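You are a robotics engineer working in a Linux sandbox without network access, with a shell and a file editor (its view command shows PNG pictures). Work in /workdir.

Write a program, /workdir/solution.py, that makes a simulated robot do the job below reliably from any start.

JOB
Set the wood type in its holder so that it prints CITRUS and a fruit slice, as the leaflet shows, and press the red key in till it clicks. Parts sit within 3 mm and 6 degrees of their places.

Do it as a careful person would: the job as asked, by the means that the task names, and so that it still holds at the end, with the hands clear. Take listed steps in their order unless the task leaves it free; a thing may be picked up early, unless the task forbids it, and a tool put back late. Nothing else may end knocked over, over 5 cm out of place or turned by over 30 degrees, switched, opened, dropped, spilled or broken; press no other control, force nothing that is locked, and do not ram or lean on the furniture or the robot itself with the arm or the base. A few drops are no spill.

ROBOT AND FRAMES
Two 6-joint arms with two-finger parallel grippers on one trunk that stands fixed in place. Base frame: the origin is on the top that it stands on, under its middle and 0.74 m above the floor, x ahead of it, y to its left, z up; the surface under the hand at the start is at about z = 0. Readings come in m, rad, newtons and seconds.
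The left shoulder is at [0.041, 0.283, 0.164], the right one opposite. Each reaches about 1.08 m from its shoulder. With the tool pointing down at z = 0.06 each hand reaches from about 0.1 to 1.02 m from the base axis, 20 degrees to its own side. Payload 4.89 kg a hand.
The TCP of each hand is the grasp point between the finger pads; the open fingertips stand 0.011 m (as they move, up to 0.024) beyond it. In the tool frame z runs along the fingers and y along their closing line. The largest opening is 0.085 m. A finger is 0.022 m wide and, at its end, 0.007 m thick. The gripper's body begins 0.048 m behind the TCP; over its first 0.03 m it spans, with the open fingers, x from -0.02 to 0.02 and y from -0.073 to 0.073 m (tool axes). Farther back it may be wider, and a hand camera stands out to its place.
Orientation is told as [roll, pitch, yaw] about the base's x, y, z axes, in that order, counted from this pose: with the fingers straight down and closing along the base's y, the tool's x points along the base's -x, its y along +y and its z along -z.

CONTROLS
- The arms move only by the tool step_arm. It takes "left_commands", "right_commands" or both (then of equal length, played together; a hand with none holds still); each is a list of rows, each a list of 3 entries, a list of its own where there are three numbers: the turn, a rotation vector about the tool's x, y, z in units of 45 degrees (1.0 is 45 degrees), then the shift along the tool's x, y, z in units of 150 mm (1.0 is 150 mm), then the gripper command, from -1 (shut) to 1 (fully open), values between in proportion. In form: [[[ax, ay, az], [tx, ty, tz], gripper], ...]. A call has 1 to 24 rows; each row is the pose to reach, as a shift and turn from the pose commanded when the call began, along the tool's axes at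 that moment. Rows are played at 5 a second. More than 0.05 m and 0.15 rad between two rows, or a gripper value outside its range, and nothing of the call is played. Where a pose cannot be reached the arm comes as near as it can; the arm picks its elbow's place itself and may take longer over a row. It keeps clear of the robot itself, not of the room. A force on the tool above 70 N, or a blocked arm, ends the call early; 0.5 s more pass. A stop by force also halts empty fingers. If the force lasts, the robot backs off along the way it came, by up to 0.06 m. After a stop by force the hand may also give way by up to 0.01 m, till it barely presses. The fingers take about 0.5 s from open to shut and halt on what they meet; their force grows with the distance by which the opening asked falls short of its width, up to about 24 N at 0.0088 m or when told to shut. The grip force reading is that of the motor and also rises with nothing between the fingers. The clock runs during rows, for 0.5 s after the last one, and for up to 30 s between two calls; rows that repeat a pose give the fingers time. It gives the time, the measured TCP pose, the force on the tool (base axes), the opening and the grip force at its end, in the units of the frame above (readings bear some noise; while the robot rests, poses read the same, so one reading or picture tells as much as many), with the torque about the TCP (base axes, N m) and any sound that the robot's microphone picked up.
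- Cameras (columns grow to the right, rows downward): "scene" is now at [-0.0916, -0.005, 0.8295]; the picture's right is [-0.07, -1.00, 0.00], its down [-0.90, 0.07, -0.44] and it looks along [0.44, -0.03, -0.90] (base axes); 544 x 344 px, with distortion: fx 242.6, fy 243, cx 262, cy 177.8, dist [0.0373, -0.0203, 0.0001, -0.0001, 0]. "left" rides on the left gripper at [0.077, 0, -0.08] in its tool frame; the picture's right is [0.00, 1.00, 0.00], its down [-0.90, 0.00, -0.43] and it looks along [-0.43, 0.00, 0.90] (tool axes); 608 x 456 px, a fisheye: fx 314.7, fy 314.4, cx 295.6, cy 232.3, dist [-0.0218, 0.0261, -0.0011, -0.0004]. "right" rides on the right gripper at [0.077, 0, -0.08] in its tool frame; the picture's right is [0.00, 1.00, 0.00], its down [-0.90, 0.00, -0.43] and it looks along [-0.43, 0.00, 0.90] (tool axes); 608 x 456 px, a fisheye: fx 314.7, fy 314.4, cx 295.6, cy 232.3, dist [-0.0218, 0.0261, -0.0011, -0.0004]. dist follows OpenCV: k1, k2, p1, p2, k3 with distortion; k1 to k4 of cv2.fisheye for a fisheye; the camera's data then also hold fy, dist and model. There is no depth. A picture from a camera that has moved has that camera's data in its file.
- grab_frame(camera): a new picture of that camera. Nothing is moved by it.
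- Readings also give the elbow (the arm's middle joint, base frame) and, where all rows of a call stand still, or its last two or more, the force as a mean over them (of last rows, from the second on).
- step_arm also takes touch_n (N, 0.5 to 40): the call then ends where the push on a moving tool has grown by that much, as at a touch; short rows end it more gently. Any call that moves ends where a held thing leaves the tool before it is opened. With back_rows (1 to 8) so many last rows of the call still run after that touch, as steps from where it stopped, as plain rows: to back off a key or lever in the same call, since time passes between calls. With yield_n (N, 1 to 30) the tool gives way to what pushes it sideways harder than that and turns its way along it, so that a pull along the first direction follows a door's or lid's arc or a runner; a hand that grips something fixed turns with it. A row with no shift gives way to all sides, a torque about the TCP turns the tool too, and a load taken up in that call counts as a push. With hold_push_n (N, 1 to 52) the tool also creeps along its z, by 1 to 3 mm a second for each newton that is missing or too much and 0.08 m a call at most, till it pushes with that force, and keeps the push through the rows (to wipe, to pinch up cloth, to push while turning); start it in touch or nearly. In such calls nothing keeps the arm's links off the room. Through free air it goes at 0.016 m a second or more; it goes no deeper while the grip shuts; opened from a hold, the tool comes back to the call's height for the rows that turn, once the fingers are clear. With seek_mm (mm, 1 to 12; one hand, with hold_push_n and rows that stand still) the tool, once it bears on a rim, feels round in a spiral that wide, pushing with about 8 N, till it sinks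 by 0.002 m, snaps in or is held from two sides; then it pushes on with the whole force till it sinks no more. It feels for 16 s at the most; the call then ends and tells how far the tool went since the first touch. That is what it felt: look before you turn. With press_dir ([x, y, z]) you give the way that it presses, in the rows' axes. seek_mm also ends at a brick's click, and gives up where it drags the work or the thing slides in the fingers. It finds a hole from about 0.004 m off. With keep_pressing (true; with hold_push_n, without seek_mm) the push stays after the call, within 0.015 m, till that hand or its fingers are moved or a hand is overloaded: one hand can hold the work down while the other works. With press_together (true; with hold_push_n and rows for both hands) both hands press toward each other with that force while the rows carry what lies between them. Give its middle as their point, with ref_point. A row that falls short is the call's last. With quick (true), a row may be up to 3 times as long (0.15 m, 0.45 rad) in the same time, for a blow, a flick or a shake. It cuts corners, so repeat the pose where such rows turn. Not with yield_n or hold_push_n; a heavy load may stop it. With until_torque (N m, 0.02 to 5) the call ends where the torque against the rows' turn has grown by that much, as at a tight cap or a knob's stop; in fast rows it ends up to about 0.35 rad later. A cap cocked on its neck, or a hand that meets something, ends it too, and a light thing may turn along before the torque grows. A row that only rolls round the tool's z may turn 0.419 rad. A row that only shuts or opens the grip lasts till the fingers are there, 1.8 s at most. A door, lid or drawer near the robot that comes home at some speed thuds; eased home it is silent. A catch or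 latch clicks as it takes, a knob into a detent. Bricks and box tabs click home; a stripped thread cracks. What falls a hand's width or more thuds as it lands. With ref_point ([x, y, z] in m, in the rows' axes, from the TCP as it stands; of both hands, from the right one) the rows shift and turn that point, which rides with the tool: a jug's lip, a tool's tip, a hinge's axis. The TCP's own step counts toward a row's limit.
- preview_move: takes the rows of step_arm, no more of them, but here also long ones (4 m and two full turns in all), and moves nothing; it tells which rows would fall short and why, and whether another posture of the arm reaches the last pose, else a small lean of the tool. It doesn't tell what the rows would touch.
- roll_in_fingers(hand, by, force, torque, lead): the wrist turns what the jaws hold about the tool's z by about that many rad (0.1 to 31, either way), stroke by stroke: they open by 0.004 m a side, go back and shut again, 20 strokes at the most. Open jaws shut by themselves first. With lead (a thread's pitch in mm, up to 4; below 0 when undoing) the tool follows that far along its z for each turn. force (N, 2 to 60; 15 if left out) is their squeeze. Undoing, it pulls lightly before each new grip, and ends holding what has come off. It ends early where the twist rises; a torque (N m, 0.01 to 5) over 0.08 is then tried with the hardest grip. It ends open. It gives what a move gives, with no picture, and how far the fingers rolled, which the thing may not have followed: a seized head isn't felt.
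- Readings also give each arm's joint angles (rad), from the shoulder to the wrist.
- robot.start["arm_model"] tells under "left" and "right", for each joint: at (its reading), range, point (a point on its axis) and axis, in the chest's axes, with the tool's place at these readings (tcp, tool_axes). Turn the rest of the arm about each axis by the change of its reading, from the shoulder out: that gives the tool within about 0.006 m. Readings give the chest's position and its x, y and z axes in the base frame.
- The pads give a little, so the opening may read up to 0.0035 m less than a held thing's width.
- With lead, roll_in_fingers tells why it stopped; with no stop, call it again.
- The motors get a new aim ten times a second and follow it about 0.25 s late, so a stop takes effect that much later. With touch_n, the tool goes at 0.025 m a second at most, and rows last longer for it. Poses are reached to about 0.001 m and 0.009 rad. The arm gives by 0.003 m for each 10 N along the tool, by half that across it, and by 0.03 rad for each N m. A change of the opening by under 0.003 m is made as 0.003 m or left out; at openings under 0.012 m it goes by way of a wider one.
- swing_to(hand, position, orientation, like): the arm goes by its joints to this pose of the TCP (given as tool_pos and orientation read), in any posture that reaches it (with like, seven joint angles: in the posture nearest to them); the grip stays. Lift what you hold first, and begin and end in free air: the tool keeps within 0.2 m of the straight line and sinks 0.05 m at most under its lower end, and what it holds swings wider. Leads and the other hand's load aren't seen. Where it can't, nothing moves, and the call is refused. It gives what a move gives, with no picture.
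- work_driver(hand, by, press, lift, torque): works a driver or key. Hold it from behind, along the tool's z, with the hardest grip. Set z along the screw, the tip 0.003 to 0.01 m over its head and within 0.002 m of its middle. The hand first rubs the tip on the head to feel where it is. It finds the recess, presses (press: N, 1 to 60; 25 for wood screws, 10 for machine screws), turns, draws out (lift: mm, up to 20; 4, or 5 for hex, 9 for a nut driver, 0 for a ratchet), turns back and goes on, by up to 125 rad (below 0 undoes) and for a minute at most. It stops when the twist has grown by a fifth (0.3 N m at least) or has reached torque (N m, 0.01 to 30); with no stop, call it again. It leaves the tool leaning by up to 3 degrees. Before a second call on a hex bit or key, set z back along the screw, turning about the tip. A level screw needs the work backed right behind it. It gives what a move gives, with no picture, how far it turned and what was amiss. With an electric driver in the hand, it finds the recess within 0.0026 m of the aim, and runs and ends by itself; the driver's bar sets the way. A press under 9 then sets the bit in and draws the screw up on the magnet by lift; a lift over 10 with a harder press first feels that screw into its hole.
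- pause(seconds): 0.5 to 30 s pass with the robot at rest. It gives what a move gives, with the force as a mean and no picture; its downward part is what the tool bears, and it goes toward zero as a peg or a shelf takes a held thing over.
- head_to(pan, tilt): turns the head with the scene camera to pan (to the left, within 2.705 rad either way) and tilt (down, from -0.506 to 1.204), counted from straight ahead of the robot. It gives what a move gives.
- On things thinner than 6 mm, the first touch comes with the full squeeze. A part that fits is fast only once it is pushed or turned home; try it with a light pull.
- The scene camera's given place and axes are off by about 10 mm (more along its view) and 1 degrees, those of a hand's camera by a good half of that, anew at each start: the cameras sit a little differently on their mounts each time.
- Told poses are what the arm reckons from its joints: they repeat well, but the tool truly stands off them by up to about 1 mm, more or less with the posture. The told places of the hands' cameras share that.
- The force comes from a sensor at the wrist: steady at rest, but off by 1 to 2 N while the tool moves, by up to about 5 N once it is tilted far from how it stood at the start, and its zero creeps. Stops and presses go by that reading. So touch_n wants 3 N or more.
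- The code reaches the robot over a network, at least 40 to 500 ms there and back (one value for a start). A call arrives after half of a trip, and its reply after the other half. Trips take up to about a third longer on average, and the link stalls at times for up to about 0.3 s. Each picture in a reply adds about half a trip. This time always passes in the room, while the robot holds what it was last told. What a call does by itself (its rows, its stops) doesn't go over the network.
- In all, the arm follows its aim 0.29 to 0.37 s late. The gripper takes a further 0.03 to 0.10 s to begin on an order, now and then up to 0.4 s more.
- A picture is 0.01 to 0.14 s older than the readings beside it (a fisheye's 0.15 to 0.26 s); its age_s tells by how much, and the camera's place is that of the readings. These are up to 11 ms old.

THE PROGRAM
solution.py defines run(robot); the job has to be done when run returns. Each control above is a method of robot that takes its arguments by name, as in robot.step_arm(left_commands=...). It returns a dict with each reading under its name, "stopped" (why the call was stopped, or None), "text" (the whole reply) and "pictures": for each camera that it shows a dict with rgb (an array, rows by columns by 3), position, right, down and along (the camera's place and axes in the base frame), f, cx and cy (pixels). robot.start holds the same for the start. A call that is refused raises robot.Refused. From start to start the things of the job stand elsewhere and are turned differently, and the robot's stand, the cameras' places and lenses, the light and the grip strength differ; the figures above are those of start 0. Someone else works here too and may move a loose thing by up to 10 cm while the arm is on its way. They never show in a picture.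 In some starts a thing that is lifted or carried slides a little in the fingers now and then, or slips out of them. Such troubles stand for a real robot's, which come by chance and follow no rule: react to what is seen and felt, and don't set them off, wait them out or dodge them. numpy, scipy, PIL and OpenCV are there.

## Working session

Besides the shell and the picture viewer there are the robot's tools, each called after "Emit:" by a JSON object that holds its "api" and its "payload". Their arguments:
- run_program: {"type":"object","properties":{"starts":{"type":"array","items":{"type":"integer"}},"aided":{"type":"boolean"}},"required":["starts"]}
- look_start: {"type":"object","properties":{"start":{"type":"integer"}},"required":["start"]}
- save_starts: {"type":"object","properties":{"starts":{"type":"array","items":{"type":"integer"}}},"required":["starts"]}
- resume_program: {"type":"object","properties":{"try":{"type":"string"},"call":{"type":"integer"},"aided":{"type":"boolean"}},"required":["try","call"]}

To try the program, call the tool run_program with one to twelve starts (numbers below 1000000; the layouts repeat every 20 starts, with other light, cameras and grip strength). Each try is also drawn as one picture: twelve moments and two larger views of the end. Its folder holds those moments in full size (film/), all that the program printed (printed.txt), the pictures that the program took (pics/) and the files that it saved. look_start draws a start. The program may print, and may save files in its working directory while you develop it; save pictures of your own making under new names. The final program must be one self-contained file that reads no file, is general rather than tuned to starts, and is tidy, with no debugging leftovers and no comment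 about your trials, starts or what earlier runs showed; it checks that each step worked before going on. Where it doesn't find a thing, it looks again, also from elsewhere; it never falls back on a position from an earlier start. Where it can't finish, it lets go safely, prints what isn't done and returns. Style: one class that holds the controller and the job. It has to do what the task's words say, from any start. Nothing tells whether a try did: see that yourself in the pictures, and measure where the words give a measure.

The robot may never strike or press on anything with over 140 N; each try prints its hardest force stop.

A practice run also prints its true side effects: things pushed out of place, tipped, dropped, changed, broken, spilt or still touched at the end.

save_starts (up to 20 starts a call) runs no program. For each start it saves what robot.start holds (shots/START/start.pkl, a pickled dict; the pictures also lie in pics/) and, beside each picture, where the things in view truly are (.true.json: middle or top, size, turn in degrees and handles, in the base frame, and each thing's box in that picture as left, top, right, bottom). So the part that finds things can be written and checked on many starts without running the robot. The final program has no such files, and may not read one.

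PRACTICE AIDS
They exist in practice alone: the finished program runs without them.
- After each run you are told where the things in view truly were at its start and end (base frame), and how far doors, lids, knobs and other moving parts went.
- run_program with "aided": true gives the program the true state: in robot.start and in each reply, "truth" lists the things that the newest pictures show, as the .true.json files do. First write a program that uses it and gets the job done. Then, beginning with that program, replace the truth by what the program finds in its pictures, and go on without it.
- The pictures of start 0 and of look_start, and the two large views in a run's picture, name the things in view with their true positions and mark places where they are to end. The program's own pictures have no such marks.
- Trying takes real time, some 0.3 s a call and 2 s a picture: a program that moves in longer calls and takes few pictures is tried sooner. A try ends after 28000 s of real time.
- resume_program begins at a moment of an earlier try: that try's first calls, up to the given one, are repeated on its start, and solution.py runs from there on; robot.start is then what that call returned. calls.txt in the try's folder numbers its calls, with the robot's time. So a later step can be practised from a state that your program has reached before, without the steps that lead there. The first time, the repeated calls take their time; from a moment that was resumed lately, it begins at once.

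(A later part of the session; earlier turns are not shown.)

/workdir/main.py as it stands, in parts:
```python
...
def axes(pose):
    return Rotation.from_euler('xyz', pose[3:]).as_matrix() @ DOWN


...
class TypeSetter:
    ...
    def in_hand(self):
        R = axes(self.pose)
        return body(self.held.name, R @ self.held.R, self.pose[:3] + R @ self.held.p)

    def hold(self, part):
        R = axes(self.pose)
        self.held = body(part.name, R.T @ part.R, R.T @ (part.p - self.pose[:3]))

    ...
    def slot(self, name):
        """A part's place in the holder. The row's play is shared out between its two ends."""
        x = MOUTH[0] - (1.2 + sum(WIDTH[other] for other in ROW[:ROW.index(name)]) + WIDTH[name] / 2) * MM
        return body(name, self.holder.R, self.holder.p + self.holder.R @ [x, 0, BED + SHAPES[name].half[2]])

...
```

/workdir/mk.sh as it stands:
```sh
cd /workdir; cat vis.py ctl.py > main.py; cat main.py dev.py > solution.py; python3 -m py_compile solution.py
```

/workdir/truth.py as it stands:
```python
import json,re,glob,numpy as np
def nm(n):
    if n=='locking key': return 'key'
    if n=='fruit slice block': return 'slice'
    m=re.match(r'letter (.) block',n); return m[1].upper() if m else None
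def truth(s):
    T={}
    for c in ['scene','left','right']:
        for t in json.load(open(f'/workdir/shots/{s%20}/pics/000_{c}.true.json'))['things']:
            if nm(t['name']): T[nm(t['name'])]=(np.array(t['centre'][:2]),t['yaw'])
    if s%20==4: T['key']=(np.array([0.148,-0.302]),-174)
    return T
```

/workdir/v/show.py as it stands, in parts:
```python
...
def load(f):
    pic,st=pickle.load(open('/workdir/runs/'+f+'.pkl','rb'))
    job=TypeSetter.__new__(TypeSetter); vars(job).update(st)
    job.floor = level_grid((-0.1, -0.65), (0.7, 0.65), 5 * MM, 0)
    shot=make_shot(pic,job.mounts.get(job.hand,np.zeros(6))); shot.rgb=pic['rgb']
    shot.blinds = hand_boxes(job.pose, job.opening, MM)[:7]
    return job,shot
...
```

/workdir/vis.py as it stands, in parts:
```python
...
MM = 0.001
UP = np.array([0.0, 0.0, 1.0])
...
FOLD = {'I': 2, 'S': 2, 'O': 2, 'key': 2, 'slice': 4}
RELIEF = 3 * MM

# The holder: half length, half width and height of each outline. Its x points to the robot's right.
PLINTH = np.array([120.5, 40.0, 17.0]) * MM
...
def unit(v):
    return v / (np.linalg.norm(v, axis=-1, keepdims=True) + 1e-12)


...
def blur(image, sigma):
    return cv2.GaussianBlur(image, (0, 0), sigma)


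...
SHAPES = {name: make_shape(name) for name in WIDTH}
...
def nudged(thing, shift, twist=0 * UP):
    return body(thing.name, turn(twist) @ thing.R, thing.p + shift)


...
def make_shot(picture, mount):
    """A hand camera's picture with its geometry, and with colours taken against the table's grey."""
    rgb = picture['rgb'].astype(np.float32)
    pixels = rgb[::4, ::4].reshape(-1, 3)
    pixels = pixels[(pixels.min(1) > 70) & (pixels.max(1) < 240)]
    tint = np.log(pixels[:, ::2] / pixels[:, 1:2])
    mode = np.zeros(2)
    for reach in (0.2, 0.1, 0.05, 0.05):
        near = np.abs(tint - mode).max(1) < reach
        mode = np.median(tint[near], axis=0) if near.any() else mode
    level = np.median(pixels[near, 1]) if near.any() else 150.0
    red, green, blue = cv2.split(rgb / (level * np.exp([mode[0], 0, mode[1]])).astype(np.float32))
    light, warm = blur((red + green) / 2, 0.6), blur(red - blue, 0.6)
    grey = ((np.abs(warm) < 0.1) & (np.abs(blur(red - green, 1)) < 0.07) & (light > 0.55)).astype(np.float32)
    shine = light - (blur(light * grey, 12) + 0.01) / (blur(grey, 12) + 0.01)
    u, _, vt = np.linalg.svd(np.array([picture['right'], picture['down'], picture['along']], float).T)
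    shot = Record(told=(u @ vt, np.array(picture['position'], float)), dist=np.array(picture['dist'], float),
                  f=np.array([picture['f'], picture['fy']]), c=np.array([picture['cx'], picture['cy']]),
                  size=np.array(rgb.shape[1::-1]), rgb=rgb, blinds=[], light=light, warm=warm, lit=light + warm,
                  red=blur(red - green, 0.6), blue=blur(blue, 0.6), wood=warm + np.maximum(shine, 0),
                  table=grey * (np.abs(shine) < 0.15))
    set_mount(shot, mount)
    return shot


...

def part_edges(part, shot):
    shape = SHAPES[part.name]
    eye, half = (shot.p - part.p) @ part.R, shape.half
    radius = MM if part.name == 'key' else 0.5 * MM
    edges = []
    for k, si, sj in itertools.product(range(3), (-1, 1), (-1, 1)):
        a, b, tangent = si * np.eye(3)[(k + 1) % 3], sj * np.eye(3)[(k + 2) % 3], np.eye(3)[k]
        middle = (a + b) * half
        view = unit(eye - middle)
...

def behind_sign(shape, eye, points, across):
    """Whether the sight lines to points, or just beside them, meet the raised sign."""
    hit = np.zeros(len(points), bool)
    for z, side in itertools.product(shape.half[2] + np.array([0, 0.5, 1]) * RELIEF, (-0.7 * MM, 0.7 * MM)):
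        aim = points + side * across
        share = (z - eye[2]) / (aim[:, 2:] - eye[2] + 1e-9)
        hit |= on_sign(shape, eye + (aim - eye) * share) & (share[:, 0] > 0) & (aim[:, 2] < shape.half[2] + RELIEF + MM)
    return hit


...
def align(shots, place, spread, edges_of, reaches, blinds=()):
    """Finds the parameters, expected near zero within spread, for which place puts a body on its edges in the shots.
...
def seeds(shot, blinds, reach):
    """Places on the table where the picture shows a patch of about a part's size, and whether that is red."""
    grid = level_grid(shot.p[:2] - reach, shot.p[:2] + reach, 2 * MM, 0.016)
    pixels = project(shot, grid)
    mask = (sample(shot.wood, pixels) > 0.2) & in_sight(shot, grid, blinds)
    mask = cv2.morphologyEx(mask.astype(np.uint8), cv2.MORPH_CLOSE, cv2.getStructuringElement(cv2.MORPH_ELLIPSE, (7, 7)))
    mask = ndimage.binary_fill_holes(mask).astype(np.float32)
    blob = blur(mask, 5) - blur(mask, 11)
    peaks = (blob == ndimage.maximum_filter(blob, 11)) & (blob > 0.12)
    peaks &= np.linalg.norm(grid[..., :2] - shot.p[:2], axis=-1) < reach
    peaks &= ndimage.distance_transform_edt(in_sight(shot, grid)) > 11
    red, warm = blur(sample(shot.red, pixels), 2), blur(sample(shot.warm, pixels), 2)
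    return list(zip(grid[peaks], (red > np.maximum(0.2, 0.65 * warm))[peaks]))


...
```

View /workdir/v/a1.png

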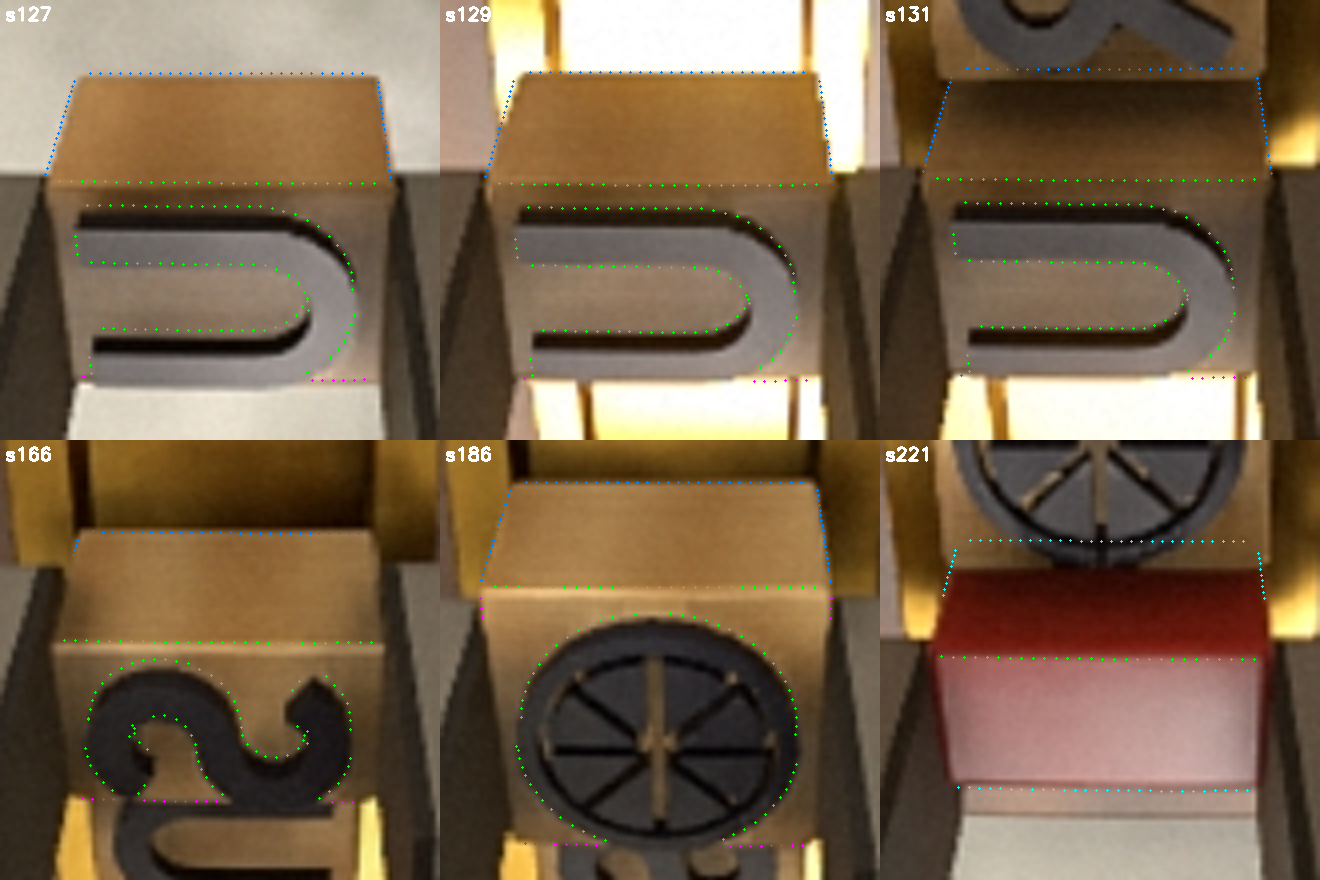

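```bash
cd /workdir && cat > v/a2.py <<'E'
from show import *
import glob
st=pickle.load(open('/workdir/shots/0/start.pkl','rb'))
def told(p):
    u,_,vt=np.linalg.svd(np.array([p['right'],p['down'],p['along']],float).T); return u@vt,np.array(p['position'])
print({k:v for k,v in st['pictures']['right'].items() if k!='rgb'})
for s in (0,1,2,3):
  st=pickle.load(open('/workdir/shots/%d/start.pkl'%s,'rb'))
  for h in ('left','right'):
    pose=np.r_[st[h+'_tool_pos'],st[h+'_orientation']]; R,p=told(st['pictures'][h]); A=axes(pose)
    print(s,h,np.round(A.T@(p-pose[:3])*1000,2),np.round(Rotation.from_matrix(A.T@R).as_rotvec(),4))
st=pickle.load(open('/workdir/shots/0/start.pkl','rb'))
pose=np.r_[st['right_tool_pos'],st['right_orientation']]; R,p=told(st['pictures']['right']); A=axes(pose)
MR,Mp=A.T@R,A.T@(p-pose[:3])
for f in sorted(glob.glob('/workdir/runs/010_start0/s*.pkl'))[12:]:
    job,shot=load(f[14:-4]); R,p=shot.told; A=R@MR.T; tcp=p-A@Mp
    print(f[-8:-4],np.round((tcp-job.pose[:3])*1000,1),np.round(Rotation.from_matrix(A@axes(job.pose).T).as_rotvec()*1000,0),end=' | ')
E
cd v && python3 a2.py; cat ../t4.py | head -50
```

```text
{'position': array([ 0.5199, -0.2569,  0.374 ]), 'right': array([-1.e-04,  1.e+00,  6.e-04]), 'down': array([ 9.032e-01, -2.000e-04,  4.292e-01]), 'along': array([ 4.292e-01,  6.000e-04, -9.032e-01]), 'f': 314.7, 'cx': 295.6, 'cy': 232.3, 'fy': 314.4, 'dist': array([-0.0218,  0.0261, -0.0011, -0.0004]), 'model': 'fisheye', 'age_s': 0.235}
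0 left [ 75.76  -0.76 -80.35] [-0.3496 -0.3476  1.5451]
0 right [ 77.9    1.36 -80.1 ] [-0.3481 -0.3478  1.5447]
1 left [ 75.8  -1.  -80.4] [-0.3486 -0.349   1.543 ]
1 right [ 77.    1.3 -78.3] [-0.349  -0.3483  1.5423]
2 left [ 75.8  -1.1 -80.6] [-0.3466 -0.3474  1.5419]
2 right [ 77.86   1.26 -80.14] [-0.3458 -0.3483  1.5415]
3 left [ 75.5   -0.95 -80.3 ] [-0.3466 -0.3487  1.5435]
3 right [ 77.8    1.56 -79.8 ] [-0.3466 -0.3483  1.5425]
s039 [ 0.1  0.1 -0. ] [ 0. -0.  1.] | s044 [-0.2  0.1 -0.2] [-0.  0.  1.] | s046 [-0.1  0.2 -0.2] [2. 1. 1.] | s048 [-0.  -0.1  0.1] [1. 1. 1.] | s055 [-0.3 -0.  -0.3] [1. 1. 1.] | s061 [-0.1 -0.3  0.1] [1. 0. 0.] | s066 [ 0.1 -0.   0.1] [ 0. -0.  1.] | s068 [-0.2 -0.2  0.1] [2. 2. 0.] | s070 [-0.   0.3 -0. ] [1. 1. 0.] | s076 [-0.1 -0.   0.1] [1. 0. 1.] | s080 [-0.2 -0.1  0. ] [ 2.  1. -1.] | s085 [-0.7  0.   0.2] [1. 3. 1.] | s087 [0.  0.1 0.1] [1. 1. 0.] | s089 [0.1 0.4 0. ] [ 1.  2. -0.] | s097 [-0.2  0.  -0. ] [1. 1. 1.] | s101 [ 0.1 -0.1 -0.2] [1. 1. 1.] | s106 [-0.1  0.   0.1] [2. 1. 1.] | s108 [-0.1 -0.2  0. ] [1. 1. 1.] | s110 [-0.   0.   0.1] [-0.  2.  0.] | s118 [-0.1 -0.  -0.1] [0. 2. 1.] | s122 [ 0.2  0.3 -0.1] [0. 0. 0.] | s127 [-0.1  0.   0.1] [1. 0. 1.] | s129 [-0.3  0.1 -0.1] [ 1.  1. -0.] | s131 [-0.2  0.2 -0.1] [2. 0. 0.] | s152 [ 0.1  0.3 -0.1] [2. 1. 0.] | s156 [-0.1  0.   0. ] [ 2.  3. -1.] | s161 [-0.2 -0.   0.1] [2. 1. 1.] | s164 [-0.   0.  -0.1] [-2.  2.  0.] | s166 [-0.1 -0.2 -0.1] [-2.  1.  1.] | s173 [-0.3  0.3 -0. ] [0. 1. 0.] | s177 [-0.   0.2 -0.1] [-1.  0.  0.] | s182 [-0.1  0.2 -0.1] [-1.  0.  1.] | s184 [-0.2  0.2 -0. ] [-0.  1.  1.] | s186 [-0.2  0.3  0.3] [-1.  2.  0.] | s192 [ 0.1 -0.1  0.3] [-1.  2. -0.] | s196 [-0.1  0.1  0.1] [-2.  1. -1.] | s201 [ 0.1  0.1 -0.1] [-2.  2.  1.] | s204 [-0.4 -0.2  0.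 ] [1. 2. 0.] | s212 [-0.2  0.   0.1] [3. 0. 1.] | s217 [0.  0.3 0.1] [2. 1. 1.] | s219 [0.1 0.3 0.3] [2. 1. 0.] | s221 [-0.1 -0.   0.4] [ 2. -0.  1.] | s227 [-0.  -0.1  0.1] [ 2. -0.  1.] | s238 [ 0.1 -0.  -0.3] [ 0. -1.  2.] | import pickle,numpy as np,collections
rows=pickle.load(open('v/rows.pkl','rb'))
ok=collections.defaultdict(list); seen=collections.defaultdict(set)
for s,h,k,n,c,fits,e in rows:
    fs=' '.join('%s %.2f/%.2f'%f[:3]+('' if f[3]>.9 else 'L') for f in fits[:3])
    if n and fits and fits[0][0]==n and abs(e)<8 and (n!='key' or fits[0][3]<.5):
        ok[n].append(fits[0][1:3]); 
        if fits[0][1]>0.86 and fits[0][2]>0.65: seen[s,h].add(n)
    elif fits and (fits[0][1]>0.84 and fits[0][2]>0.5): print(s,h,k,n,np.round(c[:2],2),fs,e)
for n in ok: print(n,len(ok[n]),np.percentile(ok[n],[0,5,50],axis=0).round(2).T.tolist())
for k in seen: print(k,set(ok)-seen[k],end='; ')
```

```bash
cd /workdir && cat t3.py; python3 - <<'E'
s=open('vis.py').read()
old=s[s.index("def part_edges(part, shot):"):s.index("def behind_sign(")]
new='''def block_edges(part, shot):
    """The outline of a part's box, and the creases between its upper face and its sides."""
    shape = SHAPES[part.name]
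    eye, half = (shot.p - part.p) @ part.R, shape.half
    radius = MM if part.name == 'key' else 0.5 * MM
    edges = []
    for k, si, sj in itertools.product(range(3), (-1, 1), (-1, 1)):
        a, b, tangent = si * np.eye(3)[(k + 1) % 3], sj * np.eye(3)[(k + 2) % 3], np.eye(3)[k]
        middle = (a + b) * half
        view = unit(eye - middle)
        points = middle - radius * (a + b) + np.arange(1.5 * MM - half[k], half[k] - MM, MM)[:, None] * tangent
        if (view @ a > 0) != (view @ b > 0):
            falls = unit(np.cross(view, tangent))
            falls *= np.sign(falls @ (a + b))
            face = a if view @ a > 0 else b
            channel = 'red' if part.name == 'key' else 'lit' if part.R[2] @ face > 0.9 else 'warm'
            points = points + radius * falls
        elif min(view @ a, view @ b) > 0.15 and abs(part.R[2] @ (a - b)) > 0.6:
            falls = (b - a) * np.sign(part.R[2] @ (a - b))
            channel, points = 'light', points + radius * unit(a + b)
        else:
            continue
        points = points[~behind_sign(shape, eye, points, unit(falls))]
        edges.append((channel, points, np.tile(tangent, (len(points), 1)), np.tile(falls, (len(points), 1))))
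    return edges


def sign_edges(part, shot):
    """The outline of the raised sign, where it stands out against the block's face."""
    shape = SHAPES[part.name]
    eye, half = (shot.p - part.p) @ part.R, shape.half
    if not shape.loops or unit(eye - half * UP)[2] < 0.3:
        return []
    normals = np.c_[shape.normals, np.zeros(len(shape.normals))]
    points = np.c_[shape.points, half[2] + np.where(normals @ eye > 0, 0, RELIEF)]
    beside = points + 0.8 * MM * normals
    ground = eye + (beside - eye) * ((half[2] - eye[2]) / (beside[:, 2:] - eye[2]))
    keep = (np.abs(ground[:, :2]) < half[:2]).all(1) & ~behind_sign(shape, eye, beside, 0 * UP)
    return [(SIGN_CHANNEL, points[keep], np.cross(normals, UP)[keep], -normals[keep])]


def part_edges(part, shot):
    return block_edges(part, shot) + sign_edges(part, shot)


'''
s=s.replace(old,new).replace("RELIEF = 3 * MM\n","RELIEF = 3 * MM\nSIGN_CHANNEL = 'light'\n")
open('vis.py','w').write(s)
E
sh mk.sh; cat > v/a3.py <<'E'
from show import *
for ch in ('light','lit'):
    main.SIGN_CHANNEL=ch
    print(ch)
    for s in ('s055','s076','s097','s118','s152','s173','s192','s227','s238'):
        job,shot=load('010_start0/'+s); o=[]
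        for n in job.placed:
            if n=='key': continue
            sl=job.slot(n)
            f,x,su=align([shot],lambda x: nudged(sl,sl.R@[x[0],x[1],0],x[2]*UP),[3*MM,MM,0.03],sign_edges,(5,3,1.5))
            o.append('%s %.1f %.1f %.1f s%.2f'%(n,x[0]*1e3,x[1]*1e3,x[2]*57.3,su))
        print(s,' | '.join(o))
    for s in ('s044','s046','s048','s066','s068','s070','s085','s087','s089','s127','s129','s131','s161','s164','s166','s182','s184','s186'):
        job,shot=load('010_start0/'+s); p=job.in_hand(); R=axes(job.pose)
        f,x,su=align([shot],lambda x: nudged(p,R@x[:3],R@x[3:]),[3*MM,.7*MM,3*MM,.01,.1,.01],sign_edges,(3,2,1.5))
        job.hold(f)
        print(s,p.name,np.round(job.held.p*1e3,1),np.round(Rotation.from_matrix(job.held.R).as_euler('xyz')[1]*57.3,1),round(su,2),end='; ')
    print()
E
cd v && python3 a3.py
```

```text
from vis import *
from truth import truth
import pickle,sys,time
LET=[n for n in WIDTH if n!='key']
def toolpose(pic):
    al=unit(np.array([-.43,0,.903])); C=np.c_[[0,1,0],np.cross(al,[0,1,0]),al]
    R=np.array([pic['right'],pic['down'],pic['along']]).T@C.T
    return np.r_[pic['position']-R@[.077,0,-.08],Rotation.from_matrix(R@DOWN).as_euler('xyz')]
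def load(f,mount,o=SPAN):
    pic=pickle.load(open(f,'rb'))[0]; sh=make_shot(pic,mount); sh.blinds=hand_boxes(toolpose(pic),o,2*MM)[:7]; return sh
if __name__=='__main__':
  rows=[]
  for s in map(int,sys.argv[1:]):
   T=truth(s)
   for h in ('right','left'):
    shots=[load('runs/008_start%d/s_%s%d.pkl'%(s,h,k),np.zeros(6)) for k in range(6)]
    hs=[spot_holder(sh) for sh in shots]
    print(s,h,[None if x is None else (np.round(x.p*1000).astype(int).tolist(),round(float(x.support),2)) for x in hs])
    good=sorted([k for k in range(6) if hs[k] is not None],key=lambda k:-hs[k].support)
    H=hs[good[0]]; H.p[2]=0
    mount,H=calibrate([shots[k] for k in good],H)
    for k,sh in enumerate(shots):
        bl=holder_boxes(H,1.5*MM)
        for c,red in seeds(sh,bl,0.2):
            near=min(T,key=lambda n:np.linalg.norm(T[n][0]-c[:2])); d=np.linalg.norm(T[near][0]-c[:2])
            fits=recognise(sh,bl,c,['key'] if red else LET)
            f=fits[0] if fits else None
            e=None
            if f and d<0.025:
                fold=FOLD.get(near,1); e=np.degrees(wrap((heading(f.R[:,1])-np.pi/2-np.radians(T[near][1]))*fold)/fold)
            rows.append((s,h,k,near if d<0.025 else None,c,[(f.name,f.score,f.support,f.R[2,2]) for f in fits],e))
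  pickle.dump(rows,open('v/rows.pkl','wb'))
light
s055 C -0.3 -0.1 -0.0 s0.91
s076 C -0.0 -0.1 0.1 s0.92 | I -0.4 -0.4 -0.0 s0.94
s097 C 0.7 -0.0 0.1 s0.91 | I 0.5 -0.3 0.0 s1.00 | T 0.2 -0.3 0.1 s0.98
s118 C 0.8 0.0 -0.0 s0.88 | I 0.7 -0.3 -0.0 s0.96 | T 0.4 -0.1 0.2 s0.98 | R -0.4 0.1 0.3 s0.84
s152 C 1.1 0.2 -0.0 s0.88 | I 1.2 -0.0 -0.1 s0.90 | T 0.8 0.1 0.2 s1.00 | R 0.3 0.3 0.1 s0.95 | U 0.0 -0.2 -0.0 s0.97
s173 C 1.8 -0.2 0.0 s1.00 | I 2.1 -0.3 0.1 s1.00 | T 1.6 -0.3 0.0 s1.00 | R 1.4 -0.1 0.1 s0.97 | U 1.0 -0.5 0.0 s0.99 | S 0.2 -0.4 0.3 s0.95
s192 C 2.3 0.2 0.0 s0.98 | I 2.6 0.1 0.1 s1.00 | T 2.2 0.0 0.1 s1.00 | R 2.0 0.2 0.0 s1.00 | U 1.5 -0.1 0.2 s0.93 | S 0.9 -0.1 0.1 s0.88 | slice 0.3 -0.2 0.0 s0.95
s227 C 0.0 0.0 0.0 s0.00 | I 0.0 0.0 0.0 s0.00 | T 0.0 0.0 0.0 s0.00 | R 1.3 0.1 0.2 s0.86 | U 1.0 -0.3 0.3 s0.86 | S 0.7 -0.1 0.5 s0.96 | slice 0.5 -0.0 -0.0 s0.94
s238 C 1.6 0.4 -0.0 s0.94 | I 1.8 0.1 -0.1 s0.96 | T 1.5 0.1 0.1 s1.00 | R 1.3 0.3 -0.0 s0.89 | U 1.1 -0.1 0.2 s1.00 | S 0.8 0.1 0.5 s0.94 | slice 0.6 0.1 0.0 s1.00
s044 C [ 1.4  0.1 25. ] -2.5 0.91; s046 C [ 1.8  0.2 24.3] -1.2 0.86; s048 C [ 2.1  0.1 24.1] -1.3 0.85; s066 I [ 6.3  0.2 24.7] 0.7 0.87; s068 I [ 6.4  0.3 24.9] 1.4 0.75; s070 I [ 6.2  0.2 24.7] 0.9 0.75; s085 T [ 1.3  0.1 26. ] 0.2 0.97; s087 T [ 2.5  0.1 24.8] -1.0 0.78; s089 T [ 2.5  0.1 24.7] -0.2 0.78; s127 U [ 0.5  0.2 25. ] -2.0 0.81; s129 U [ 0.7  0.4 25. ] -1.7 0.82; s131 U [ 0.7  0.3 24.9] -1.9 0.84; s161 S [-4.   0.2 24.8] -1.3 0.89; s164 S [-3.6  0.  24.7] -1.8 0.94; s166 S [-4.2 -0.1 25. ] -0.8 0.97; s182 slice [-0.2  0.3 24.9] 0.1 0.77; s184 slice [ 0.5 -0.1 24.4] -0.6 0.98; s186 slice [ 0.4 -0.1 24.1] -0.4 0.98; 
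lit
s055 C -0.3 -0.1 0.0 s0.95
s076 C -0.1 -0.1 0.1 s0.92 | I -0.4 -0.4 -0.0 s0.93
s097 C 0.7 -0.0 0.0 s0.92 | I 0.5 -0.3 0.0 s1.00 | T 0.2 -0.3 0.1 s0.98
s118 C 0.7 0.0 -0.0 s0.91 | I 0.7 -0.3 -0.0 s0.96 | T 0.4 -0.1 0.2 s0.98 | R -0.4 0.1 0.2 s0.93
s152 C 1.1 0.2 -0.0 s0.89 | I 1.2 -0.0 -0.0 s0.92 | T 0.8 0.1 0.2 s1.00 | R 0.3 0.3 0.1 s0.95 | U 0.0 -0.1 0.1 s0.99
s173 C 1.9 -0.2 0.0 s0.95 | I 2.1 -0.3 0.1 s1.00 | T 1.6 -0.3 0.0 s1.00 | R 1.4 -0.1 0.2 s0.97 | U 1.0 -0.5 0.0 s0.99 | S 0.2 -0.4 0.3 s0.95
s192 C 2.4 0.2 0.0 s0.98 | I 2.7 0.1 0.0 s1.00 | T 2.2 0.0 0.0 s1.00 | R 2.0 0.2 0.1 s1.00 | U 1.5 -0.1 0.2 s0.94 | S 0.9 -0.1 0.2 s0.91 | slice 0.3 -0.2 0.0 s0.97
s227 C 0.0 0.0 0.0 s0.00 | I 0.0 0.0 0.0 s0.00 | T 0.0 0.0 0.0 s0.00 | R 1.3 0.1 0.2 s0.86 | U 1.0 -0.3 0.2 s0.88 | S 0.7 -0.1 0.6 s0.99 | slice 0.5 -0.0 -0.0 s0.96
s238 C 1.6 0.4 -0.0 s0.94 | I 1.8 0.1 -0.1 s0.98 | T 1.5 0.1 0.0 s0.98 | R 1.3 0.3 -0.0 s0.90 | U 1.1 -0.0 0.2 s1.00 | S 0.8 0.1 0.5 s0.96 | slice 0.6 0.1 -0.0 s1.00
s044 C [ 1.4  0.1 25. ] -2.5 0.92; s046 C [ 1.6  0.2 24.5] -1.4 0.92; s048 C [ 2.   0.1 24.1] -1.5 0.91; s066 I [ 6.6  0.2 24.2] 0.6 0.98; s068 I [ 6.6  0.3 24.6] 1.3 0.85; s070 I [ 6.2  0.2 24.7] 0.9 0.79; s085 T [ 1.3  0.1 26. ] 0.4 0.97; s087 T [ 2.8  0.1 24.5] -1.1 0.97; s089 T [ 2.6  0.1 24.5] -0.4 0.87; s127 U [ 0.5  0.2 25.1] -2.0 0.88; s129 U [ 0.6  0.4 25.1] -1.6 0.91; s131 U [ 0.5  0.3 25.2] -1.9 0.93; s161 S [-4.   0.2 24.8] -1.5 0.93; s164 S [-3.6  0.  24.8] -1.7 0.94; s166 S [-4.3 -0.1 25.1] -0.9 0.97; s182 slice [-0.3  0.2 25. ] 0.1 0.9; s184 slice [ 0.3 -0.2 24.6] -0.5 0.98; s186 slice [ 0.4 -0.1 24.2] -0.4 0.98; 
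```

```bash
cd /workdir && cp ctl.py v/ctl_old.py && python3 - <<'E'
s=open('vis.py').read()
s=s.replace("SIGN_CHANNEL = 'light'\n","").replace("(SIGN_CHANNEL,","('lit',")
s=s.replace("red=blur(red - green, 0.6), blue=blur(blue, 0.6), wood","red=blur(np.maximum(red - 2 * green + blue, 0), 0.6), wood")
s=s.replace("(red > np.maximum(0.2, 0.65 * warm))[peaks]","(red > np.maximum(0.15, 0.4 * warm))[peaks]")
open('vis.py','w').write(s)
E
time python3 t3.py 2 4 8 9 12 13 15 17 > v/t3.out; python3 t4.py
```

```text
4 right 0 None [ 0.2  -0.37] E 0.95/0.93 C 0.89/0.68 S 0.86/0.80 None
4 right 5 None [ 0.2  -0.37] E 0.94/0.94 C 0.91/0.74 S 0.86/0.78 None
4 left 2 None [ 0.21 -0.36] E 0.95/1.00 C 0.91/0.72 S 0.87/0.83 None
4 left 3 None [ 0.21 -0.36] E 0.95/1.00 C 0.91/0.67 S 0.87/0.80 None
8 right 5 None [ 0.18 -0.34] E 0.97/1.00 C 0.89/0.77 None
8 left 2 None [ 0.18 -0.34] E 0.95/1.00 C 0.90/0.73 S 0.87/0.82 None
8 left 3 None [ 0.18 -0.34] E 0.97/1.00 C 0.90/0.76 None
9 right 4 key [ 0.18 -0.1 ] key 0.99/0.89L key 0.98/0.55 -18.035305599708938
9 right 5 key [ 0.18 -0.1 ] key 0.96/0.80L key 0.94/0.68 -17.591821488776777
9 left 3 key [ 0.17 -0.1 ] key 0.99/0.80L key 0.97/0.64 -17.46041352071666
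9 left 4 key [ 0.17 -0.1 ] key 0.99/0.87L key 0.98/0.51 -17.948788804611272
12 right 1 key [0.37 0.03] key 1.00/0.98L key 0.95/0.57 -18.619291393965035
12 right 2 key [0.37 0.03] key 0.98/0.75L key 0.99/0.66 key 0.91/0.34 -18.895794560007673
12 left 1 key [0.37 0.03] key 1.00/1.00L key 0.93/0.73 -18.313562593989342
13 right 0 key [ 0.25 -0.29] key 0.98/0.98L key 0.91/0.51 -8.497467497355615
13 right 5 key [ 0.25 -0.29] key 0.99/0.99L key 0.97/0.56 -8.971749046353986
13 left 3 key [ 0.25 -0.29] key 0.97/0.84L key 0.98/0.45 -8.022121956671128
15 right 0 None [ 0.21 -0.32] E 0.95/0.88 S 0.85/0.86 C 0.86/0.66 None
15 right 5 None [ 0.2  -0.32] E 0.96/1.00 C 0.88/0.72 None
15 left 2 None [ 0.2  -0.32] E 0.95/0.99 S 0.87/0.87 C 0.89/0.69 None
15 left 3 None [ 0.2  -0.32] E 0.97/0.98 S 0.88/0.85 C 0.89/0.74 None
17 right 0 None [ 0.27 -0.24] E 0.94/1.00 None
17 right 5 None [ 0.26 -0.24] E 0.94/0.92 None
17 left 2 None [ 0.27 -0.24] E 0.93/0.85 C 0.84/0.68 None
17 left 3 None [ 0.27 -0.24] E 0.94/0.86 S 0.87/0.81 C 0.85/0.58 None
E 16 [[0.89, 0.91, 0.95], [0.79, 0.84, 0.98]]
I 31 [[0.89, 0.92, 0.94], [0.79, 0.85, 0.95]]
U 33 [[0.9, 0.91, 0.95], [0.73, 0.82, 0.96]]
T 28 [[0.89, 0.9, 0.95], [0.83, 0.84, 0.98]]
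S 29 [[0.91, 0.91, 0.96], [0.74, 0.85, 0.96]]
R 31 [[0.87, 0.89, 0.93], [0.75, 0.82, 0.97]]
slice 21 [[0.88, 0.89, 0.93], [0.72, 0.92, 0.98]]
O 35 [[0.89, 0.92, 0.94], [0.69, 0.74, 0.94]]
C 33 [[0.86, 0.92, 0.95], [0.74, 0.76, 0.96]]
key 17 [[0.95, 0.96, 0.98], [0.68, 0.7, 0.86]]
(2, 'right') set(); (2, 'left') {'slice'}; (4, 'right') {'E', 'slice'}; (4, 'left') {'E', 'slice'}; (8, 'right') {'E'}; (8, 'left') {'E'}; (9, 'right') {'key'}; (9, 'left') {'R', 'key'}; (12, 'right') {'key'}; (12, 'left') {'key'}; (13, 'right') {'I', 'key'}; (13, 'left') set(); (15, 'right') {'E'}; (15, 'left') {'E'}; (17, 'right') {'R', 'E'}; (17, 'left') {'R', 'E'}; 
real	1m38.076s
user	2m10.604s
sys	0m0.343s
```

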